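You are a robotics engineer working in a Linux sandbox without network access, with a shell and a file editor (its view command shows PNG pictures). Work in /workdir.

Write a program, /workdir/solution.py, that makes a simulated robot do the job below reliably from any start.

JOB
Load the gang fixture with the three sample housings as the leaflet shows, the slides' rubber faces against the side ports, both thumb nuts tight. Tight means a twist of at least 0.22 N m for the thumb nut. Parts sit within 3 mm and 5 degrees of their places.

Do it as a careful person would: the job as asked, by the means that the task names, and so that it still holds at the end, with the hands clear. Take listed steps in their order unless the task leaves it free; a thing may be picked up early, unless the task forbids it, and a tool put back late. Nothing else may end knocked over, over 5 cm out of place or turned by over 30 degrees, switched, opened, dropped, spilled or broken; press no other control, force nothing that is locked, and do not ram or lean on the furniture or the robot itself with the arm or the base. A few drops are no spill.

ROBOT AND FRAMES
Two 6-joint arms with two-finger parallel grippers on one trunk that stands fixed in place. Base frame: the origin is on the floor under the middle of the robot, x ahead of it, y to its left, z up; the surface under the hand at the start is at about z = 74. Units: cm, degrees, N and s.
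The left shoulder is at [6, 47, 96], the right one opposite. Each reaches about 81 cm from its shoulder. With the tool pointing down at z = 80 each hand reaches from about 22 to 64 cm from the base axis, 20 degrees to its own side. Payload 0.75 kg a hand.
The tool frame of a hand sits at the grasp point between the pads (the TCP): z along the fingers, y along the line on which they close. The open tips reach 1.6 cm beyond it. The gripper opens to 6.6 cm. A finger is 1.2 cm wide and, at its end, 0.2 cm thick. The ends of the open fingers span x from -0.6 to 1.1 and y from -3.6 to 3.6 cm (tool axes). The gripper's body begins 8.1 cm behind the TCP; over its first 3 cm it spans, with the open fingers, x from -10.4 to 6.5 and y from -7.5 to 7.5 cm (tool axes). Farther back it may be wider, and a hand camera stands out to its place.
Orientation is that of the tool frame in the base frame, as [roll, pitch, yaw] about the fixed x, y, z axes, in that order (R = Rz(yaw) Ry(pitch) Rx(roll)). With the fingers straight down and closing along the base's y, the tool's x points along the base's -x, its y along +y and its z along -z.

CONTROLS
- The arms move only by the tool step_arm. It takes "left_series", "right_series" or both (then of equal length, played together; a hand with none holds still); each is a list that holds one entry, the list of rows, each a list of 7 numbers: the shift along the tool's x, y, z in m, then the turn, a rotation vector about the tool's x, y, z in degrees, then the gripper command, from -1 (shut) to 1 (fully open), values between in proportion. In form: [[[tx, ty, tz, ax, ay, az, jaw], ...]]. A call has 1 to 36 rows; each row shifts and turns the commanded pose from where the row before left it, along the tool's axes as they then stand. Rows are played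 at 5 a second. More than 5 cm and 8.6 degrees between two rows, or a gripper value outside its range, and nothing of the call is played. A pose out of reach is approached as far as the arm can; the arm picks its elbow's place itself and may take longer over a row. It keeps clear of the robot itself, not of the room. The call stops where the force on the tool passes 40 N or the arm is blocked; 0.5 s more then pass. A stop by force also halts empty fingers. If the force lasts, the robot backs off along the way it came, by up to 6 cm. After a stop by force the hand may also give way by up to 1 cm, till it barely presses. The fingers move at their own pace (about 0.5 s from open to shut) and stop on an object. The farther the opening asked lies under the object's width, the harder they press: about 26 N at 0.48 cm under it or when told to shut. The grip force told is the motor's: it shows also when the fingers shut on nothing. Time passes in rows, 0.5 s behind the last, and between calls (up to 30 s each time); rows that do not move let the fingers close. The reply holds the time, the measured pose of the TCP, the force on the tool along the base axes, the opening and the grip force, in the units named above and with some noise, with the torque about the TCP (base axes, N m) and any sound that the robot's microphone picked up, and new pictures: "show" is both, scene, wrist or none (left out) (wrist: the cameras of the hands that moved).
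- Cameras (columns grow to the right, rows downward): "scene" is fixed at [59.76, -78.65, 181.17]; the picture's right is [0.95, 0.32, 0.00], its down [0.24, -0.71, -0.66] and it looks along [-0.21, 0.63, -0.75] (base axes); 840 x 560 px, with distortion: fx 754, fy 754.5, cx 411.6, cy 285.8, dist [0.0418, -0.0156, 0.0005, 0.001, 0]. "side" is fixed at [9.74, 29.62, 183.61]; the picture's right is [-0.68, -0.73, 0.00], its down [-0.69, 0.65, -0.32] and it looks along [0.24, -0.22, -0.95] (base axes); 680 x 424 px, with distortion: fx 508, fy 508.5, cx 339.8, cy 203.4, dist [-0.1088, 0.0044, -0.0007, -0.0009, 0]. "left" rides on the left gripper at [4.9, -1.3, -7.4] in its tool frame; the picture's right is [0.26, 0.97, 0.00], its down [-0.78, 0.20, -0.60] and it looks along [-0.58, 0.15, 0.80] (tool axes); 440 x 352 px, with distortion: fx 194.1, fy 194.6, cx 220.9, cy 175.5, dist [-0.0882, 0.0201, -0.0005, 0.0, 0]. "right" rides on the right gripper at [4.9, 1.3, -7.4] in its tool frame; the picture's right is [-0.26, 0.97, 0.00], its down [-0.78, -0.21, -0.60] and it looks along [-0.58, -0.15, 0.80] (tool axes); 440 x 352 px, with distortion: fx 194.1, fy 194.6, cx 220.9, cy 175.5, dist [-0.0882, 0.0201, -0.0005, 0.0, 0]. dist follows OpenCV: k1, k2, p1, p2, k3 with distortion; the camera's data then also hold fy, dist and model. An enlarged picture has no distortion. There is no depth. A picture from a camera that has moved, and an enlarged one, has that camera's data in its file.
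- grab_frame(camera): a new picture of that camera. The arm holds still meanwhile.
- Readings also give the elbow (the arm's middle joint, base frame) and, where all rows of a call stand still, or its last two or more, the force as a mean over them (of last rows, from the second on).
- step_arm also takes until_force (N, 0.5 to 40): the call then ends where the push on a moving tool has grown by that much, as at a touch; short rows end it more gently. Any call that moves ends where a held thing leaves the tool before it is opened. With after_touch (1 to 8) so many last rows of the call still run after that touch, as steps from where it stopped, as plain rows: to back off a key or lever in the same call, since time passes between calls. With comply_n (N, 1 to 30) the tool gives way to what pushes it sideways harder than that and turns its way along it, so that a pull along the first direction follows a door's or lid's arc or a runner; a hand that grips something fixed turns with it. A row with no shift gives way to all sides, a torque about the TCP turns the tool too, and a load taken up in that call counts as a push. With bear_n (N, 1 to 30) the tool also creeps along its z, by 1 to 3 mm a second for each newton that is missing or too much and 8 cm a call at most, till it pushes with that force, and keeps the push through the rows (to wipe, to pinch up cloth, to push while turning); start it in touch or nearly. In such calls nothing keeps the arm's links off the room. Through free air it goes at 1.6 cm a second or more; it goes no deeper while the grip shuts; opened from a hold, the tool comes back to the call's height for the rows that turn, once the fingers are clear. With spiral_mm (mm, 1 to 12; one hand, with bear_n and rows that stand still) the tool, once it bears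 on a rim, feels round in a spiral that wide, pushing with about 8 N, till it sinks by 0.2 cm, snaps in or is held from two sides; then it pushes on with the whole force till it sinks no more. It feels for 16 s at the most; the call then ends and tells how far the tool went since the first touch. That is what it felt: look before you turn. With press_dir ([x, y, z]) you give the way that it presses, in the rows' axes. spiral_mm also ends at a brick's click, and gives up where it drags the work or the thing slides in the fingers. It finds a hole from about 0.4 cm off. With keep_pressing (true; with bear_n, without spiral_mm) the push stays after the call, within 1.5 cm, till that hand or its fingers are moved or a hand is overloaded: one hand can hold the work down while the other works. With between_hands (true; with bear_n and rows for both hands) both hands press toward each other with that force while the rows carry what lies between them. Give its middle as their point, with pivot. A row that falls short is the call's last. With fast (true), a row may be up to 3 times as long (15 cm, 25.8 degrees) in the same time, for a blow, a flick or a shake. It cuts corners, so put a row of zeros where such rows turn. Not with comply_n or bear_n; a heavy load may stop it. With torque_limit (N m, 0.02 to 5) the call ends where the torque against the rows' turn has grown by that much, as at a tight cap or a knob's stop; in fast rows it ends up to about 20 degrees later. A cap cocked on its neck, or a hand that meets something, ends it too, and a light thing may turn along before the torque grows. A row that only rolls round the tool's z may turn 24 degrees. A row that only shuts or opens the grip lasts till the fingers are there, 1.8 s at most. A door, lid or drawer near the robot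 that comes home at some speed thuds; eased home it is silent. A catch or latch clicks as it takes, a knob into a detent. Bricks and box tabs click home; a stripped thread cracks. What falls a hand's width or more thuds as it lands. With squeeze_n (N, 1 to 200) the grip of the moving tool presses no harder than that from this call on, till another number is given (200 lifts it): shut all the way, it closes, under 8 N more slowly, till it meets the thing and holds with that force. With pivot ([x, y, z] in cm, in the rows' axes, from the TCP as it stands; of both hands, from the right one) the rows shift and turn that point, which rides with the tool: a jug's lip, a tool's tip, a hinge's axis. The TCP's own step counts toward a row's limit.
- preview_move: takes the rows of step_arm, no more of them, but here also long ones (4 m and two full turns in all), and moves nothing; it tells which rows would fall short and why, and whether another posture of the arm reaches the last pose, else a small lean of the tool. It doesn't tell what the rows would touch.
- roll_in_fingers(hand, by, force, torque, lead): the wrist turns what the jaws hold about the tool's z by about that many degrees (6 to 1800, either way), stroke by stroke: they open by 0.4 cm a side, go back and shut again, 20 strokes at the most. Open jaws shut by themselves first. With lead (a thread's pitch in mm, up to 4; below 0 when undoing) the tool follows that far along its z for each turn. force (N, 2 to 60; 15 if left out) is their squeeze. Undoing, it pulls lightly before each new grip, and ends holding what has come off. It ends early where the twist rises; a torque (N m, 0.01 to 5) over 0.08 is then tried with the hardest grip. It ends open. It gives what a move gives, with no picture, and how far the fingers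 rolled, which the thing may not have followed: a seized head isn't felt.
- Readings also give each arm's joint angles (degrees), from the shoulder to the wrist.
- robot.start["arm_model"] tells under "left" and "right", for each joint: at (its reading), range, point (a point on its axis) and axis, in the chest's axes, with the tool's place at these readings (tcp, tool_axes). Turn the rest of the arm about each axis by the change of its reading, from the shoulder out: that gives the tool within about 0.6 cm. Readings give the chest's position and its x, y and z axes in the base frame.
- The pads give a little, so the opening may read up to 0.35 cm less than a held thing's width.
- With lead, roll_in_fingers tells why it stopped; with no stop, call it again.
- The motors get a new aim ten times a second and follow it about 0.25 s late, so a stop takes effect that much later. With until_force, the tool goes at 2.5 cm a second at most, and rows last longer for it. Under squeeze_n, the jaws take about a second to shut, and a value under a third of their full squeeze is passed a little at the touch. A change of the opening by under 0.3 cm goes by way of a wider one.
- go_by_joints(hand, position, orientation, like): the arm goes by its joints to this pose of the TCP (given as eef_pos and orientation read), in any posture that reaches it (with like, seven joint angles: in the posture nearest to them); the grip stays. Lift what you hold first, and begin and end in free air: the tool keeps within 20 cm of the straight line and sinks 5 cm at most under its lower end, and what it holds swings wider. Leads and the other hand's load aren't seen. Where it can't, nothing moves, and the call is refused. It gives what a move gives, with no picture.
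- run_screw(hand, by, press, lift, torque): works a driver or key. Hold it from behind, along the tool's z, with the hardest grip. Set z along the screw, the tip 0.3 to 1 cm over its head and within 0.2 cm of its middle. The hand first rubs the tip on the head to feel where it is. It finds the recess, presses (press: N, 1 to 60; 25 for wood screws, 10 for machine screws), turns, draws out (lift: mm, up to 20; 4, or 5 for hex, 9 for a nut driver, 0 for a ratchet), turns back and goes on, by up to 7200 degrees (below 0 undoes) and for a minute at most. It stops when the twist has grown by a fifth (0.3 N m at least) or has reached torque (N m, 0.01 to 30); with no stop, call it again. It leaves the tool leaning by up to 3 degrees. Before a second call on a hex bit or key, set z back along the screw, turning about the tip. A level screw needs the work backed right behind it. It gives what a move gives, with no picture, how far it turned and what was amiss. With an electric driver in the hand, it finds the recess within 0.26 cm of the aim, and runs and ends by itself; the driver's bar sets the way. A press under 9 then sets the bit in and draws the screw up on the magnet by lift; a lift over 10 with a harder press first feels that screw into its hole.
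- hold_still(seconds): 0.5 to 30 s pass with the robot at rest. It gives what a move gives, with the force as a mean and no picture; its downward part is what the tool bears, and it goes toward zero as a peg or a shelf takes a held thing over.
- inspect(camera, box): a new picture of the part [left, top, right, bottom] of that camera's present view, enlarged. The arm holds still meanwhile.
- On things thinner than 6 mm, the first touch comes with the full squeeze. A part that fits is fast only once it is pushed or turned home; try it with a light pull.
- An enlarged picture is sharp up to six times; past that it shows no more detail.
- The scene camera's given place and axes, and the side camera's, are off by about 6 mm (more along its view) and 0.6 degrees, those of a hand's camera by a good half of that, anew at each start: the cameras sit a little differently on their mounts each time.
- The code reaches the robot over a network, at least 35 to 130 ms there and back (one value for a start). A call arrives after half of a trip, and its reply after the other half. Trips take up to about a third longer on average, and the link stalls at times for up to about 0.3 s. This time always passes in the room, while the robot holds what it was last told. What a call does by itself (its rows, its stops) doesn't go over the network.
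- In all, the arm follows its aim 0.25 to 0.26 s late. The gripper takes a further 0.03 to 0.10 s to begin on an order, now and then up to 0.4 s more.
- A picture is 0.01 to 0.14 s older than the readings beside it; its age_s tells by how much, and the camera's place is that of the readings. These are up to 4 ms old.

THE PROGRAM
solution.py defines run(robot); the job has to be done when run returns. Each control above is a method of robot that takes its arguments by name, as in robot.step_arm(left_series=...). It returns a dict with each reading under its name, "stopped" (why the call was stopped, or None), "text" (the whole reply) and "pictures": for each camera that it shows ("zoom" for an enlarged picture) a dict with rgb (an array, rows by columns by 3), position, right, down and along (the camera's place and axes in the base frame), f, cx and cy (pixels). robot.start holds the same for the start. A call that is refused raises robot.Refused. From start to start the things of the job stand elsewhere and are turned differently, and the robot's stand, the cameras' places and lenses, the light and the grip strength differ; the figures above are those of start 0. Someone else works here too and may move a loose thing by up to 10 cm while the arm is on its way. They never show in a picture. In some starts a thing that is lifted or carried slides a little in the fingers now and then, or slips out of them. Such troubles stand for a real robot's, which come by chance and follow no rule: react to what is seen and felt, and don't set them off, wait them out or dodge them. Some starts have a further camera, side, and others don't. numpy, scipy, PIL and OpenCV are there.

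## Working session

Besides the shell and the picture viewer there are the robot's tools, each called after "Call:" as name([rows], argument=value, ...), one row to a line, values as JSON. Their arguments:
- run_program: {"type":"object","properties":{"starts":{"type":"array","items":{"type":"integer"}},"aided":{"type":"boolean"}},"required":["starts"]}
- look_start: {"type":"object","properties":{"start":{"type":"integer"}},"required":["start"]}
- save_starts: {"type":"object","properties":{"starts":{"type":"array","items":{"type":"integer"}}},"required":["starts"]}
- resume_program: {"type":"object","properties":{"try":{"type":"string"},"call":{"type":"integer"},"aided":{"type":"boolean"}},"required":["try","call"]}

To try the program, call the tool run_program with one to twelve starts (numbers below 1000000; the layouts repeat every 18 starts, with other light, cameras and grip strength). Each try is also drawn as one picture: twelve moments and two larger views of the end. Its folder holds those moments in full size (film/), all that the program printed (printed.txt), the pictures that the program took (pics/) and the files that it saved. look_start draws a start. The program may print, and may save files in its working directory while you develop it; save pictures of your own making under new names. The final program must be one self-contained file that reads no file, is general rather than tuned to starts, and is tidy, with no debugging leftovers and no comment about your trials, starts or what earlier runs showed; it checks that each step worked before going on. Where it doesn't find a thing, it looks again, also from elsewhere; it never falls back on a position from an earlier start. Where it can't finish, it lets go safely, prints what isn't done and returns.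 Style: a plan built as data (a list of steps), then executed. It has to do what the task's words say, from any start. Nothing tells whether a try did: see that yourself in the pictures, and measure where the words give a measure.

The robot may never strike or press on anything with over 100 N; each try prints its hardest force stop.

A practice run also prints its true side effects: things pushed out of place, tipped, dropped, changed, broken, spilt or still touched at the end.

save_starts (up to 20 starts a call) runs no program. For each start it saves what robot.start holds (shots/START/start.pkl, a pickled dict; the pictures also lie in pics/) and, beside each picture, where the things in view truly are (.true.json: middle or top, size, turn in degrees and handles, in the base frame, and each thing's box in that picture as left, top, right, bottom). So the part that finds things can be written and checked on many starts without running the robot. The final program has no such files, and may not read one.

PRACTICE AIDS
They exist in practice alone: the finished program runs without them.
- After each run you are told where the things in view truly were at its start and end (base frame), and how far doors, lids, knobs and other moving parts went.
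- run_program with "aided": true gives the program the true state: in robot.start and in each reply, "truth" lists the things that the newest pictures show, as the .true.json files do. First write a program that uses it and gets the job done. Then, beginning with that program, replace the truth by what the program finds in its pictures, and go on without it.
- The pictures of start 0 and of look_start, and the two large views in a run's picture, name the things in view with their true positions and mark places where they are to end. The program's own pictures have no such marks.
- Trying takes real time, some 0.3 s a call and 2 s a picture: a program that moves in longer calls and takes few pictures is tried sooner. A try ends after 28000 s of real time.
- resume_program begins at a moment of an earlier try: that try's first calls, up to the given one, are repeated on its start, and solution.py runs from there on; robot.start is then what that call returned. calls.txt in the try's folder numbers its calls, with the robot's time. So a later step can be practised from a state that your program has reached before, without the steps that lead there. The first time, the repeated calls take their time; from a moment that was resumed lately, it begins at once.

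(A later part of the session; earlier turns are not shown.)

```bash
cd /workdir && cat src/j_skills.py
```

```text
# ---------------------------------------------------------------- picking up and putting down

# How far off a thing may lie, as a twist: first as a rule, then after a mishap.
ON_TABLE = [(0.3, 0.3, 0.12, 0.25, 0.25, 2), (0.8, 0.8, 0.2, 0.5, 0.5, 6)]
IN_FINGERS = [(0.15, 0.08, 0.15, 0.3, 0.4, 0.8), (0.5, 0.15, 0.5, 1.2, 1.0, 1.6)]
JUST_PUT = [(0.2, 0.2, 0.15, 0.7, 0.7, 1.5), (0.5, 0.3, 0.5, 4, 7, 2)]
IN_SLOT = [(0.2, 0.2, 0.2, 0.5, 0.6, 1), (0.3, 0.3, 1.5, 0.8, 1.5, 1)]
ON_FIXTURE = [(0.15, 0.15, 0.1, 0.2, 0.2, 0.6), (0.4, 0.4, 0.25, 0.25, 0.25, 0.6)]


def above(hand, T, height, spare=0.5):
    """A tool pose above T, drawn in toward the shoulder where the joints haven't so many degrees to spare."""
    inward, shifts = unit((apply(hand.base(), hand.shoulder) - T[:3, 3]) * (X + Y)), np.arange(0, 6, 0.3)
    poses = shifted(T, height * UP + np.outer(shifts, inward))
    left = hand.joints(poses)[1]
    return poses[(10 * np.minimum(left, 0.5) + np.minimum(left, spare) - 3 * shifts).argmax()]


def displacement(kind, A, B):
    """How far, in cm and degrees, a thing in pose B lies from pose A."""
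    turns = [norm(turn_of(R.T @ B[:3, :3])) for R in (A @ kind.symmetries)[:, :3, :3]]
    angle = angle_between(A[:3, 2], B[:3, 2]) if len(turns) > 2 else min(turns)
    return norm(apply(A, kind.shape.middle) - apply(B, kind.shape.middle)), angle


class Wrench:
    """A hand as it stands to turn one nut: with its fingertips clear of the bar, and its wrist turned back."""

    LEVEL, SPAN, TORQUE = STUD_TOP + 0.58, 165, 0.3

    def __init__(self, hand, tool):
        self.hand, self.turns = hand, 0.0
        self.tool = tool @ pose(R=rot_z(-self.SPAN - hand.joints(tool)[0][5]))

    def stroke(self, end):
        """Turn the wrist to this reading; says whether it got there before the torque rose."""
        hand, begin = self.hand, self.hand.q[5]
        try:
            hand.roll(end, 36, torque_limit=self.TORQUE)
        except Trouble:
            if "torque" not in hand.reply["stopped"]:
                raise
        self.turns += (hand.q[5] - begin) / 360
        log("      stroke", hand.q[5] - begin, self.turns, hand.tool[:3, 3], hand.reply[hand.side + "_ft_torque"][2], hand.width, hand.reply["stopped"] and "STOP")
        return not hand.reply["stopped"]


class Handler(Bench):
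    """Picks things up and puts them down, by sight."""

    def close_up(self, hand, points):
        """A new picture, enlarged on these points."""
        view = hand.snap((points[:, None] + box_corners(*[(-0.5, 0.5)] * 3)).reshape(-1, 3))
        view.focus = (points.min(0) + points.max(0)) / 2
        if hand.load:
            hand.load.T = hand.tool @ hand.load.held
        return view

    def right_way_round(self, thing, view, expected):
        """The pose expected of a small thing or, if the pictures so far speak against that, the one turned end over end."""
        shape = thing.kind.shape
        poses = expected, expected @ end_over(2 * shape.middle[2])
        this, other = (fit_shape([view], shape, T, [0.3, 0.3, 0.3, 3, 3, 3], tries=100).share for T in poses)
        log("      ends", thing.surety, this, other)
        evidence = thing.surety + (this - other) * (max(this, other) > 0.5)
        thing.surety = abs(evidence)
        return poses[int(evidence < 0)]

    def locate(self, thing, view, spreads, expected, shape=None):
        """The fit of a thing in a picture, near to the pose expected; None if there is no good one."""
        centre, axes, hunt, sure = view.focus, np.eye(6), hunt_shape, 0.73
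        self.expose([view], [thing])
        if thing.kind.size < 5 and thing.surety < Thing.SURE:
            expected = self.right_way_round(thing, view, expected)
        if thing.held is not None:
            tool = view.hand.tool
            centre, axes, hunt = apply(tool, thing.grip.pad), np.kron(np.eye(2), tool[:3, :3]), partial(swing_shape, axis=tool[:3, 1])
            sure += thing.kind is SLIDE
        near, *far = [axes * np.square(deviations) @ axes.T for deviations in spreads]
        task = [view], shape or thing.kind.shape, expected
        fit = fit_shape(*task, near, centre, tries=100).tempered(view)
        log("      look", view.number, thing.kind.name, 0, twist_between(expected, fit.T, centre), fit.share, int(fit.count), float(fit.surprise()))
        if far and (fit.share < sure or fit.surprise() > 10):
            other = hunt(*task, *far, centre).tempered(view)
            log("      look", view.number, thing.kind.name, 1, twist_between(expected, other.T, centre), other.share, int(other.count), float(other.surprise()))
            if other.merit > fit.merit + (max(0.08 * fit.count, 14) if fit.surprise() < 10 else -0.04 * fit.count):
                fit = other
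        view.fitted = thing.kind.name, expected, fit.T, view.blockers
        if len(thing.kind.symmetries) > 2:
            fit.T = fit.T @ pose(R=rot_z(-heading((inverse(expected) @ fit.T)[:, 0])))
        return fit if fit.share > 0.45 and fit.count > 20 else None

    def confirm(self, hand, thing):
        """See exactly where a thing lies."""
        seen = self.locate(thing, self.close_up(hand, thing.corners), ON_TABLE, thing.T)
        if not seen:
            raise thing.lost("is not where it was")
        turned, thing.T = seen.T[:3, 2] @ thing.T[:3, 2] < 0, seen.T
        if turned:
            raise Trouble(f"a {thing.kind.name} lies the other way round")

    def hover(self, hand, T, height):
        """Go to above a pose, with the elbow well bent: the camera's place is known best so."""
        self.travel(hand, hand.joints(above(hand, T, height, 11))[0])

    def rise(self, hand, T, clear):
        """Go straight up from T till clear, and some way on."""
        hand.glide(shifted(T, clear * UP), np.zeros(3), 1.2)
        hand.glide(above(hand, T, clear + 2.5, 9), np.zeros(3), 2.0)

    def line_up(self, hand, T, marks, tolerance):
        """Bring these points of the tool to where they lie in pose T. Sticky joints follow best on the way down."""
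        tip = marks.mean(0)
        for _ in range(5):
            hand.glide(above(hand, T, 1.0), tip, 1.2)
            hand.sink(T, tip)
            misses = hand.miss(T, marks)
            log("      line up", misses.ravel())
            if np.linalg.norm(misses[:, :2], axis=1).max() < tolerance and abs(misses[:, 2].mean()) < 0.2 + tolerance / 2:
                break

    def pick(self, carry):
        """Grip a thing and lift it."""
        hand, thing, grip = carry.hand, carry.thing, carry.grip
        thing.T, hand.opening = carry.pick @ inverse(grip.T), grip.width + PLAY
        height = max(4.5, thing.corners[:, 2].max() + 3 - carry.pick[2, 3])
        self.hover(hand, carry.pick, height)
        self.confirm(hand, thing)
        tool, aside, thing.mishaps = thing.T @ grip.T, grip.standoff * thing.T[:3, 2], thing.mishaps + 1
        if norm(hand.miss(tool, grip.pad)[:2] + aside[:2]) > 0.4:
            hand.glide(above(hand, shifted(tool, aside), height - 1.5), grip.pad, 1.5)
        self.line_up(hand, shifted(tool, aside), grip.pad[None], 0.22)
        if grip.standoff:
            hand.glide(tool, grip.pad, 0.3, free=False)
        hand.set_opening(0.0)
        log("      width", hand.width, grip.width, hand.miss(tool, grip.pad))
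        if abs(hand.width - grip.width + 0.1) > 0.4:
            hand.set_opening(grip.width + PLAY)
            raise thing.lost("was missed")
        clear = Stop(thing.T, thing.seat).rise
        if thing.seat:
            thing.seat.thing = thing.seat = None
        hand.load, thing.grip, thing.mishaps = thing, grip.settled, 0
        thing.held = shifted(inverse(thing.grip.T), hand.miss(tool, grip.pad) @ hand.tool[:3, :3] * [1, 0, 1])
        self.rise(hand, tool, clear)

    def check_hold(self, hand, leeway=1.0):
        """See how the thing lies in the fingers. Unless that is about as planned, the way on has to be planned anew."""
        thing = hand.load
        thing.T = hand.tool @ thing.held
        if not hand.holds():
            raise Trouble(f"the fingers have shut on the {thing.kind.name}")
        view = self.close_up(hand, thing.corners)
        seen = self.locate(thing, view, IN_FINGERS, thing.T)
        if seen:
            thing.T, thing.held = seen.T, inverse(hand.tool) @ seen.T
            off, angle = displacement(thing.kind, inverse(thing.grip.T), thing.held)
            if off > 0.55 * leeway or angle > 5 * leeway:
                thing.grip = thing.grip.changed(inverse(thing.held), angle > 12)
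                raise Trouble(f"the {thing.kind.name} has slid in the fingers")
        elif not thing.grip.loose:
            thing.grip = thing.grip.changed(thing.grip.T, True)
            raise Trouble(f"the {thing.kind.name} is not seen in the fingers")

    def look_at_seat(self, hand, seat, error):
        """A picture of a seat, and how the hand's reckoning displaces things there: as given, unless it shows that."""
        size = 3.0 if seat.under or seat.kind is NUT else 9.0
        view = self.close_up(hand, (apply(seat.T, seat.marks)[:, None] + box_corners(*[(-size, size)] * 2, (0, size))).reshape(-1, 3))
        seen = self.locate(self.things[0], view, ON_FIXTURE, pose())
        error = seen.T if seen and seen.count > 45 else error
        if seat.under:
            base = seat.under.thing
            seen = self.locate(base, view, ON_FIXTURE[:1], error @ base.T, PORT_RIM if base.kind is HOUSING else None)
            error = seen.T @ inverse(base.T) if seen and seen.count > 45 else error
        return view, error

    def lower(self, hand, seat, tool, tip):
        """Lower the hand toward this pose, a little at a time, as far as it goes; gives the height that is left."""
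        height, step, unloaded = -hand.miss(tool, tip)[2], 0.9, hand.upthrust
        while height > 0.1 and step < 1.8:
            level, last = seat.way(tool, height), height
            if norm(hand.miss(level, tip)) > 0.17 and step < 1 and not (seat.lean and height < 3.2):
                hand.glide(level, tip, 0.6, free=False)
                log("      trim", hand.miss(tool, tip))
            hand.glide(seat.way(tool, max(height, 0.5) - step), tip, 0.6, free=height > 5.5)
            height = -hand.miss(tool, tip)[2]
            log("      insert", step, hand.miss(tool, tip), hand.reply[hand.side + "_contact_force"])
            step = 0.9 if height < last - 0.2 else step + 0.4
            if hand.upthrust > unloaded + 4.5 and (step > 1 or height < seat.entered):
                break
        return height

    def insert(self, hand, seat, target):
        """Lower the thing in the hand into its seat at this pose; gives the height at which it stuck, if any.

        A slide that sticks at its last and narrowest slot is lifted a little and tried with other turns.
        """
        thing = hand.load
        tool, marks = target @ inverse(thing.held), apply(thing.held, seat.marks)
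        tip = marks.mean(0)
        if norm(hand.miss(tool, tip)[:2]) > 0.6:
            hand.glide(above(hand, tool, seat.entry + 2.9), tip, 1.5)
        self.line_up(hand, seat.way(tool, seat.entry + 0.35), marks, 0.1 + 0.05 * (len(marks) > 1))
        height = self.lower(hand, seat, tool, tip)
        for lean, yaw in ((0.7, 1.7), (1.4, -1.7), (2.1, 3.4), (2.8, -3.4)):
            if seat.lean and seat.entered < height < 3.2:
                log("      peck", lean, yaw)
                turned = twisted(tool, np.r_[0, 0, 0, 0, -lean, yaw], apply(target, seat.entry * UP))
                hand.glide(seat.way(turned, 3.3), tip, 0.6, free=False)
                height = self.lower(hand, seat, turned, tip)
        if height <= seat.entered:
            return None
        hand.relax()
        self.rise(hand, tool, seat.entry + 0.7)
        return height

    def let_go(self, hand):
        thing = hand.load
        hand.relax()
        hand.set_opening(thing.grip.width + PLAY)
        thing.T, thing.held, hand.load = hand.tool @ thing.held, None, None
        self.rise(hand, hand.tool, max(2.0, thing.corners[:, 2].max() + 0.5 - hand.tool[2, 3]))

    def set_down(self, hand, target):
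        """Put the thing in the hand on the table, and see where it rests. The place counts as blocked unless it gets there."""
        thing = hand.load
        tool, foot = target @ inverse(thing.held), thing.held[:3, 3]
        self.things.append(Thing(BLOCKED, pose(apply(target, thing.kind.shape.middle) * (X + Y))))
        self.line_up(hand, shifted(tool, 0.5 * UP), foot[None], 0.5)
        for depth in (0.15, 0.45, 0.8):
            hand.glide(shifted(tool, -depth * UP), foot, 0.4, free=False)
            log("      set down", hand.miss(tool, foot))
            if hand.miss(tool, foot)[2] > -0.15:
                break
        if hand.miss(tool, foot)[2] < -0.6:
            raise Trouble(f"the {thing.kind.name} has met something")
        self.things.pop()
        self.let_go(hand)
        thing.T = target
        self.confirm(hand, thing)

    def sweep(self, hand, stop):
        """Lower the slide in the hand to just over the table, and draw it along."""
        tool, foot = stop.T @ inverse(hand.load.held), hand.load.held[:3, 3]
        self.line_up(hand, shifted(tool, 3.3 * UP), foot[None], 0.3)
        hand.sink(tool, foot)
        for share in (0.3, 0.65, 1):
            hand.glide(shifted(tool, share * stop.sweep), foot, 0.35)
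            log("      sweep", hand.miss(shifted(tool, share * stop.sweep), foot))
        hand.glide(shifted(tool, stop.sweep - 0.6 * unit(stop.sweep)), foot, 0.35)
        self.rise(hand, hand.tool, 3.5)

    def check_seated(self, hand, thing, seat, target, error):
        """See whether a thing that was let go of sits in its seat; in doubt, with a second look."""
        hand.set_opening(hand.OPEN)
        for look in range(2):
            if look:
                self.hover(hand, hand.tool, 3.0)
            thing.T, thing.seat = target, seat
            view, error = self.look_at_seat(hand, seat, error)
            if thing.kind is SLIDE:
                view = self.close_up(hand, apply(target, box_corners((-1, 1), (-2.5, 2.5), (7, 13.5))))
            seen = self.locate(thing, view, IN_SLOT if thing.kind is SLIDE else JUST_PUT, error @ target)
            if seen:
                thing.T = inverse(error) @ seen.T
                off, angle = displacement(thing.kind, target, thing.T)
                log("      put off", off, angle)
                if off < 0.3 + 0.05 * seat.entry and angle < min(5, 45 / thing.kind.size):
                    thing.T, thing.surety, seat.thing = seat.T, Thing.SURE, thing
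                    return
        if not seen:
            raise thing.lost("is not where it was put")

    def peek(self, hand, tool):
        """How far a hand must stand back from over a seat to see it past the small thing that it holds."""
        back, ray = -unit(tool[:3, 0] * (X + Y)), tool[:3, :3] @ (hand.load.held - hand.mount)[:3, 3]
        return back * max(0, 3.0 + 3.5 * (ray @ back) / ray[2]) * (hand.load.kind.size < 5)

    def put(self, carry):
        """Bring the thing in the hand to its stop."""
        hand, thing, stop, seat = carry.hand, carry.thing, carry.stop, carry.stop.seat
        nudge = np.zeros(3)
        for attempt in range(7):
            tool = carry.target @ inverse(thing.held)
            back = self.peek(hand, tool) * bool(seat)
            self.hover(hand, shifted(tool, back), stop.rise + 2.8)
            self.check_hold(hand)
            if seat is None:
                return self.set_down(hand, carry.target) if stop.sweep is None else self.sweep(hand, stop)
            error = self.look_at_seat(hand, seat, pose())[1]
            target = shifted(error @ carry.target, nudge)
            height = self.insert(hand, seat, target)
            if height:
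                nudge = seat.next_nudge(nudge, height, attempt)
            elif seat.kind is not NUT:
                if seat.kind is SLIDE:
                    self.check_hold(hand, 2.5)
                self.let_go(hand)
                return self.check_seated(hand, thing, seat, carry.target, error)
            elif self.start_thread(hand, seat, target):
                return self.run_down(thing)
        thing.grip.cost += 4
        thing.grip = thing.grip.changed(thing.grip.T, True)
        raise Trouble(f"the {seat.name} does not go in")

    def start_thread(self, hand, seat, target):
        """Press the nut in the hand on its stud and turn it; says whether it has stayed down on the thread."""
        nut, tool, begin = hand.load, target @ inverse(hand.load.held), hand.aim[5]
        nut.wrench = Wrench(hand, pose(target[:3, 3] * (X + Y) + Wrench.LEVEL * UP, tool[:3, :3]) @ pose(-nut.grip.pad))
        for press in (0.6, 1.1, 1.6):
            hand.relax(press)
            nut.wrench.turns = 0.0
            nut.wrench.stroke(Wrench.SPAN)
            miss = hand.miss(tool, nut.held[:3, 3])
            log("      thread", press, miss, hand.upthrust)
            if norm(miss[:2]) > 0.42:
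                break
            if miss[2] > -0.2:
                hand.relax()
                nut.T, nut.held, hand.load, nut.seat, seat.thing = seat.T, None, None, seat, nut
                return True
            hand.roll(begin - 10, 16)
        hand.relax()
        self.rise(hand, tool, 1.0)
        return False

    def run_down(self, nut):
        """Turn a nut most of the way down its stud."""
        while nut.wrench.turns < 4.4:
            if not self.turn_nut(nut, 2 * Wrench.SPAN):
                raise Trouble(f"the {nut.seat.name} binds")
        self.leave_nut(nut)

    def turn_nut(self, nut, angle):
        """Grip a nut anew and turn it; says whether it went all that way."""
        wrench, hand = nut.wrench, nut.wrench.hand
        hand.set_opening(hand.OPEN)
        hand.roll(-Wrench.SPAN, 16)
        for change in (0, -0.3, -0.3, 0.9):
            wrench.tool = shifted(wrench.tool, change * UP)
            tool = shifted(wrench.tool, -0.035 * min(wrench.turns, 7) * UP)
            for _ in range(4):
                miss = hand.miss(tool, nut.grip.pad)
                if norm(miss[:2]) < 0.22 and abs(miss[2]) < 0.24:
                    break
                self.line_up(hand, tool, nut.grip.pad[None], 0.22)
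            hand.set_opening(0.0)
            if abs(hand.width - nut.grip.width) < 0.4:
                return wrench.stroke(angle - Wrench.SPAN)
            log("      nut width", hand.width, miss)
            hand.set_opening(hand.OPEN)
        raise nut.lost("is not on its stud")

    def leave_nut(self, nut):
        hand = nut.wrench.hand
        hand.set_opening(hand.OPEN)
        self.rise(hand, hand.tool, 2.0)
```

```bash
cd /workdir && cat src/i_moves.py src/k_job.py
```

```text
# ---------------------------------------------------------------- seats, and the way of a thing to its seat

class Seat:
    """A place for a thing, on the fixture or on the thing in another seat.

    entry is how high the thing is when it begins to enter, and marks are its points that have to be in line then.
    lead is how far toward +x it had best go on the lower and on the upper part of its way down, and lean
    by how many degrees its foot is best swung that way for the last slot.
    """

    def __init__(self, name, kind, offset, entry, under=None, marks=((0, 0, 0),), lead=(0, 0), lean=0):
        self.name, self.kind, self.offset, self.entry, self.under = name, kind, pose(offset), entry, under
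        self.marks, self.lead, self.lean = np.array(marks, float), lead, lean
        self.entered, self.thing = 1.9 if kind is SLIDE else min(0.77, entry - 0.05), None

    @property
    def T(self):
        if self.under is None:
            return self.offset
        return (self.under.thing or self.under).T @ self.offset

    def way(self, tool, height):
        """The pose of the tool, given as it will be in the end, when the thing is still so high over its place."""
        tool = shifted(tool, np.interp(height, (4.5, 6.5), self.lead) * X + height * UP)
        lean = self.lean * np.interp(height, (0.6, 1.8, 3.2, 4.2), (0, -1, -1, 0))
        return twisted(tool, np.r_[0, 0, 0, lean * Y], apply(self.T, self.entry * UP))

    def next_nudge(self, nudge, height, attempt):
        """How far to aim off after a thing has stuck. A slide's height tells on what: side port, back wall or guides."""
        if self.kind is not SLIDE:
            return 0.12 * np.array([0 * X, X, -X, Y, -Y, 0 * X, 0 * X])[attempt]
        if height > 4.8:
            return nudge + 0.22 * np.sign(height - 6.9) * X
        return nudge * X + Y * (height > 3.2) * (-nudge[1] if nudge[1] > 0 else 0.25 - nudge[1])


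def fixture_seats():
    seats = []
    for name, y in zip(("left", "middle", "right"), NESTS):
        nest = Seat(f"{name} housing", HOUSING, (-1.5, y, FLOOR), 1.75, marks=(-4 * X, 6 * X), lead=(-0.1, -0.1))
        port = Seat(f"{name} sleeve", SLEEVE, PORT - 0.84 * UP, 0.84, nest)
        seats += [nest, Seat(f"{name} slide", SLIDE, (6.65, y, FLOOR), 8.95, lead=(-0.1, 0.1), lean=3), port,
                  Seat(f"{name} nipple", NIPPLE, 0.64 * UP, 1.21, port)]
    seats.append(Seat("bar", BAR, (PORT_X, 0, PLATE + 11.03), 2.25, marks=np.outer(STUDS, Y)))
    seats += [Seat(f"{name} nut", NUT, (PORT_X, y, STUD_TOP - 0.2), 0.2) for name, y in zip(("left", "right"), STUDS)]
    return {seat.name: seat for seat in seats}


class Stop:
    """Where a thing may be brought, a seat or a place on the table, and what its further way would cost.

    With a sweep, the thing is not let go of there, but drawn that far over the table as a rake.
    """

    def __init__(self, T, seat=None, onward=0.0, sweep=None):
        self.T, self.seat, self.onward, self.sweep = T, seat, onward, sweep
        self.rise = 0.7 + (seat.entry if seat else 2.5 * (T[2, 3] > 0.3))


def stop_costs(hand, kind, grips, stops, terrain):
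    """The cost of each grip at each stop, with the thing turned in the best of its equal ways; the table's edge adds to it."""
    poses, rises = np.array([stop.T for stop in stops]), np.array([stop.rise for stop in stops])
    costs = grip_costs(hand, kind, grips, poses, rises, terrain).min(1)
    swept = [k for k, stop in enumerate(stops) if stop.sweep is not None]
    for share in (0.5, 1) if swept else ():
        further = shifted(poses[swept], [share * stops[k].sweep for k in swept])
        costs[swept] = np.maximum(costs[swept], grip_costs(hand, kind, grips, further, rises[swept], terrain).min(1))
    topple = 4 * abs(poses[:, 0, 0]) * (kind is SLIDE)
    costs += 0.25 * np.maximum(TABLE_EDGE + 8 + topple - (poses @ np.r_[kind.shape.middle, 1])[:, 0], 0)[:, None]
    return np.where(np.outer([bool(stop.seat) for stop in stops], [grip.loose for grip in grips]), np.inf, costs)


def rake_stops(hands, thing, terrain):
    """Ways to push a thing over the table, with an upright slide, to or toward where it can be gripped."""
    kind, middle, stops = thing.kind, thing.middle * (X + Y), []
    outline, foot = (thing.corners - middle) * (X + Y), grid([[-1, -2.6], [1.1, 2.7]], 0.4)
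    ways = (circle(36) * np.arange(5, 27, 3)[:, None, None]).reshape(-1, 3)
    ways = ways[terrain.gaps(pose(middle + np.linspace(0 * ways, ways, 24)), 0.6 * outline, 0)[0].min(0) > -0.05]
    if not len(ways):
        return []
    rest, apart, outcomes = kind.rests[1] if kind is NIPPLE else shifted(thing.T, -middle), np.linalg.norm(ways[:, None] - ways, axis=2), []
    for yaw in (0,) if kind.size < 5 and rest[2, 2] ** 2 > 0.9 else (0, 60, 120):
        ends = [Stop(T) for T in pose(middle + ways, rot_z(yaw)) @ rest]
        costs = np.min([stop_costs(hand, kind, kind.grips, ends, terrain).min(1) for hand in hands], 0)
        outcomes.append(np.minimum(costs, 6 + (np.minimum(costs, 99) + 0.7 * apart).min(1)))
    for way, cost in zip(ways, (apart < 3.3) @ np.mean(outcomes, 0) / (apart < 3.3).sum(1)):
        for skew, aside, flip in box_corners(both_ways(0, 10, 20), both_ways(0, 0.7, 1.3), (0, 180)):
            R = rot_z(heading(way) + skew)
            T = pose(middle + R @ [(outline @ R[:, 0]).min() - 1.3, aside, 0.7], R @ rot_z(flip))
            adrift = abs(0.7 * np.radians(skew) * norm(way) + aside)
            if adrift < 2 and terrain.gaps(shifted(T, np.linspace(0 * way, way, 24)), foot, 0)[0].min() > 0:
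                stops.append(Stop(T, onward=2 * cost + 0.15 * norm(way) + abs(aside) + adrift ** 2, sweep=way + 0.7 * unit(way)))
    return sorted(stops, key=lambda stop: stop.onward)[:600]


def table_stops(kind, things, terrain):
    """Free places for such things to stand upright, or, if one of them does not, also to lie on their side."""
    fallen = any(thing.T[2, 2] < 0.9 for thing in things)
    rests = kind.rests[:1] + [rest for rest in kind.rests[1:3] if fallen and abs(rest[2, 2]) < 0.5]
    return [Stop(T) for rest in rests for T in free_places(kind, rest, terrain, 900 // max(len(kind.symmetries), 2))]


def rate_stops(hands, kind, goals, relays, terrain):
    """Work out what it costs to get from each relay stop, by further ones if need be, to one of the goals."""
    stops = goals + relays
    costs = np.hstack([stop_costs(hand, kind, kind.grips, stops, terrain) for hand in hands])
    tolls = np.array([6 + 2 * (kind is SLIDE and not stop.seat) for stop in relays])
    onward = np.r_[[stop.onward for stop in goals], tolls * np.inf]
    for _ in range(3):
        onward[len(goals):] = tolls + (costs + (costs + onward[:, None]).min(0)).min(1)[len(goals):]
    for stop, cost in zip(stops, onward):
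        stop.onward = cost
    return [stop for stop in stops if np.isfinite(stop.onward)]


class Carry:
    """The easiest way for a hand to bring a thing to one of these stops."""

    def __init__(self, hand, thing, stops, terrain):
        self.hand, self.thing, self.cost, kind = hand, thing, np.inf, thing.kind
        if thing.held is None:
            costs = partial(grip_costs, hand, kind, poses=[thing.T], rises=[Stop(thing.T, thing.seat).rise], terrain=terrain)
            grips, first = kind.grips, costs(kind.grips)[0]
            if np.isinf(first).all() and thing.mishaps < 3 and not thing.seat:
                grips, first = kind.odd_grips, costs(kind.odd_grips)[0]
            first += np.random.default_rng(thing.mishaps).uniform(0, thing.mishaps, first.shape)
        else:
            grips, first = [thing.grip], np.array([[0 if hand.load is thing else np.inf]])
        usable = [g for g in np.argsort(first.min(0))[:len(kind.grips)] if np.isfinite(first[:, g]).any()]
        if usable and stops:
            costs = stop_costs(hand, kind, [grips[g].settled for g in usable], stops, terrain)
            costs += first.min(0)[usable] + [[stop.onward] for stop in stops]
            stop, g = np.unravel_index(costs.argmin(), costs.shape)
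            self.cost, self.stop, self.grip = costs.min(), stops[stop], grips[usable[g]]
            self.pick = thing.T @ kind.symmetries[first[:, usable[g]].argmin()] @ self.grip.T
            last = grip_costs(hand, kind, [self.grip.settled], [self.stop.T], [self.stop.rise], terrain)
            self.target = self.stop.T @ kind.symmetries[last.argmin()]


# ---------------------------------------------------------------- the job

ORDER = [HOUSING, SLIDE, SLEEVE, NIPPLE, BAR, NUT]


class Loader(Handler):
    """Does the steps of the job. A step that meets with trouble can be begun again."""

    def __init__(self, robot):
        super().__init__(robot)
        self.robot, self.seats, self.due = robot, fixture_seats(), []

    def loads(self):
        return [hand.load for hand in self.hands if hand.load]

    def easiest(self, things, stops):
        """The easiest carry of one of these things to one of these stops; None if there is none."""
        terrains = [self.terrain([thing]) for thing in things]
        carries = [Carry(hand, thing, stops, terrain) for thing, terrain in zip(things, terrains) for hand in self.hands]
        return min((carry for carry in carries if np.isfinite(carry.cost)), key=lambda carry: carry.cost, default=None)

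    def plan_carry(self, things, goals):
        """The first carry on the easiest way of one of these things to one of the goals."""
        kind, seat = things[0].kind, goals[0].seat
        carry = self.easiest(things, goals)
        if carry and carry.cost < 9 + goals[0].onward:
            return carry
        spare = [Stop(other.T, other) for other in self.seats.values()
                 if seat and other.kind is kind is not NUT and other is not seat and not other.thing]
        for group in [things] + [[thing] for thing in things if len(things) > 1]:
            terrain = self.terrain(group if len(group) == 1 else ())
            carry = self.easiest(group, rate_stops(self.hands, kind, goals, spare + table_stops(kind, group, terrain), terrain))
            if carry:
                return carry
        return None

    def move(self, carry):
        log("   carry", carry.hand.side, carry.thing.kind.name, carry.thing.T[:3, 3], "to", carry.stop.seat and carry.stop.seat.name, carry.target[:3, 3], "sweep", carry.stop.sweep, "tilt", round(angle_between(carry.grip.T[:3, 2], -UP)), "yaw", round(heading(carry.grip.T[:3, 1])), "w", carry.grip.width, "cost", float(carry.cost), "t", carry.hand.reply["t"])
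        if carry.thing.held is None:
            self.pick(carry)
        self.put(carry)

    def terrain_at_turn(self, thing):
        """What will stand in the way when it is a thing's turn to be loaded."""
        before = ORDER[:ORDER.index(thing.kind)]
        loaded = sum((seat.kind.shape.bulk.at(seat.T) for seat in self.seats.values() if seat.kind in before), self.room())
        return Terrain(self.bulk([thing] + [other for other in self.things if other.kind in before]) + loaded)

    def set_out(self, thing):
        """Put a thing on the table where it is easy to take to a seat; says whether there is a way to."""
        goals = [Stop(seat.T, seat) for seat in self.seats.values() if seat.kind is thing.kind]
        places = table_stops(thing.kind, [thing], self.terrain([thing]))
        rated = rate_stops(self.hands, thing.kind, goals, places, self.terrain_at_turn(thing))
        carry = self.easiest([thing], rated[len(goals):])
        if carry:
            self.move(carry)
        return bool(carry)

    def rake(self, thing):
        """Push a thing that no hand can grip to where one can; says whether there is a way to."""
        goals = rake_stops(self.hands, thing, self.terrain([thing])) if thing.kind.size < 12 else []
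        slides = [slide for slide in self.all(SLIDE) if slide is not thing and slide.T[2, 2] > 0.9]
        slides = [slide for slide in slides if not slide.seat] or slides
        for _ in range(4):
            carry = self.plan_carry(slides, goals) if goals and slides else None
            if carry is None:
                return False
            slides, thing.missing = [carry.thing], carry.stop.sweep is not None
            self.move(carry)
            if thing.missing:
                thing.T, thing.mishaps = shifted(thing.T, carry.stop.sweep), 0
                self.recover()
                return True
        return False

    def fetch(self, *kinds):
        """Set out, within easy reach, those things that the loaded fixture would be in the way of."""
        things = self.loads() + [thing for kind in kinds for thing in self.all(kind) if thing.held is None]
        for thing in things * 5:
            if thing in things:
                later = self.terrain_at_turn(thing)
                cost = min(stop_costs(hand, thing.kind, thing.kind.grips, [Stop(thing.T)], later).min() for hand in self.hands)
                if thing.held is None and cost < (2.2 if thing.kind is BAR else 5) or self.set_out(thing):
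                    things.remove(thing)
                else:
                    self.rake(thing)

    def stand_up(self, slide):
        """Stand a fallen slide on the table, and see where its rubber is."""
        for _ in range(4):
            if slide.held is None and abs(slide.T[2, 2]) > 0.9:
                return self.look_for_rubber(slide)
            carry = self.plan_carry([slide], [Stop(T) for T in free_places(SLIDE, pose(), self.terrain([slide]), 400)])
            if carry is None:
                break
            self.move(carry)
        raise Trouble("no way to stand a slide up")

    def fill(self, seat):
        """Bring a thing to a seat, or, if none can be gripped, at least within reach."""
        things = self.loads() or [thing for thing in self.all(seat.kind) if not (thing.seat and thing.seat.thing is thing)]
        if things[0].kind is not seat.kind:
            return self.set_out(things[0])
        for thing in things:
            if thing.kind is SLIDE and thing.surety < Thing.SURE:
                self.stand_up(thing)
        for _ in range(5):
            carry = self.plan_carry(things, [Stop(seat.T, seat)])
            if carry is None:
                if any(self.rake(thing) for thing in things if thing.held is None):
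                    return
                if self.loads():
                    raise Trouble(f"no way to put the {seat.kind.name} down")
                raise min(things, key=lambda thing: thing.T[2, 2]).lost("cannot be gripped where it seems to be")
            things = [carry.thing]
            self.move(carry)
            if seat.thing:
                return

    def load(self, name):
        """Fill the seat of that name, after any earlier one that has been emptied."""
        if self.seats[name] not in self.due:
            self.due.append(self.seats[name])
        for _ in range(6):
            empty = [seat for seat in self.due if not seat.thing]
            if not empty:
                return
            self.fill(empty[0])
        raise Trouble(f"the {name} is not in its seat")

    def tighten(self, name):
        """Turn a nut till it has taken the full torque in a slow stroke."""
        self.load(name)
        nut = self.seats[name].thing
        hand, angle = nut.wrench.hand, 110
        hand.opening = hand.OPEN
        self.hover(hand, nut.wrench.tool, 4.0)
        while (free := self.turn_nut(nut, angle)) or angle > 110:
            angle = 2 * Wrench.SPAN if free else 110
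            if nut.wrench.turns > 12:
                raise nut.lost("does not get tight")
        self.leave_nut(nut)
        if nut.wrench.turns < 4:
            raise Trouble(f"the {name} binds")

    def calibrate_hand(self, number):
        self.calibrate(self.hands[number])

    def park(self):
        for hand in self.hands:
            self.travel_alone(hand, hand.rest)

    def back_off(self, hand):
        """Let go of what is not the hand's load, and rise clear of all things."""
        hand.relax()
        if hand.load and not hand.holds():
            hand.load.T = hand.tool @ hand.load.held
            print(hand.load.lost("has left the fingers"))
            hand.load = None
        if not hand.load and hand.opening == 0:
            hand.set_opening(min(hand.width + PLAY, hand.OPEN))
        gap = self.terrain([hand.load]).gaps(hand.tool, hand.outline(), 1)[0]
        if gap < 1:
            self.rise(hand, hand.tool, min(max(-gap, 1.5), 10))

    def recover(self):
        for hand in self.hands:
            self.back_off(hand)
        for thing in self.things:
            if thing.missing:
                for load in self.loads():
                    self.set_out(load)
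                seats = [seat for seat in self.due if seat.kind is thing.kind and not seat.thing]
                self.search(thing, seats)
                for seat in seats:
                    off = thing.T[:3, 3] - seat.T[:3, 3]
                    if norm(off[:2]) < 1 and off[2] > -1.4:
                        thing.seat, seat.thing = seat, (thing if thing.wrench and off[2] < 0 else None)

    def do(self, step, *arguments):
        """Do a step of the plan, and say whether it worked in the end."""
        troubles = 0
        while troubles < 11:
            try:
                if troubles:
                    self.recover()
                step(self, *arguments)
                return True
            except (Trouble, self.robot.Refused) as trouble:
                print(f"{step.__name__}: {trouble}")
                troubles += getattr(trouble, "weight", 1)
        return False

    def give_up(self):
        """Put down what the hands hold, and take them out of the way."""
        for thing in self.loads():
            carry = self.easiest([thing], table_stops(thing.kind, [thing], self.terrain([thing])))
            if carry:
                self.hover(carry.hand, carry.target @ inverse(thing.held), 4.0)
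                self.set_down(carry.hand, carry.target)
        self.park()


PLAN = [
    (Loader.calibrate_hand, 0), (Loader.calibrate_hand, 1), (Loader.survey,),
    (Loader.fetch, BAR), (Loader.fetch, SLEEVE, NIPPLE), (Loader.fetch, NUT),
    *[(Loader.load, f"{place} housing") for place in ("right", "middle", "left")],
    *[(Loader.load, f"{place} slide") for place in ("middle", "left", "right")],
    *[(Loader.load, f"{place} sleeve") for place in ("left", "middle", "right")],
    *[(Loader.load, f"{place} nipple") for place in ("left", "middle", "right")],
    (Loader.load, "bar"), (Loader.load, "right nut"), (Loader.load, "left nut"),
    *[(Loader.tighten, f"{place} nut") for place in ("left", "right", "left", "right")],
    (Loader.park,),
]


def run(robot):
    loader = Loader(robot)
    for number, step in enumerate(PLAN):
        if not loader.do(*step):
            for thing in loader.things:
                thing.missing = False
            loader.do(Loader.give_up)
            print("Not done:", "; ".join(" ".join([step.__name__, *map(str, what)]) for step, *what in PLAN[number:]))
            return
    print("The fixture is loaded and both nuts are tight.")
```

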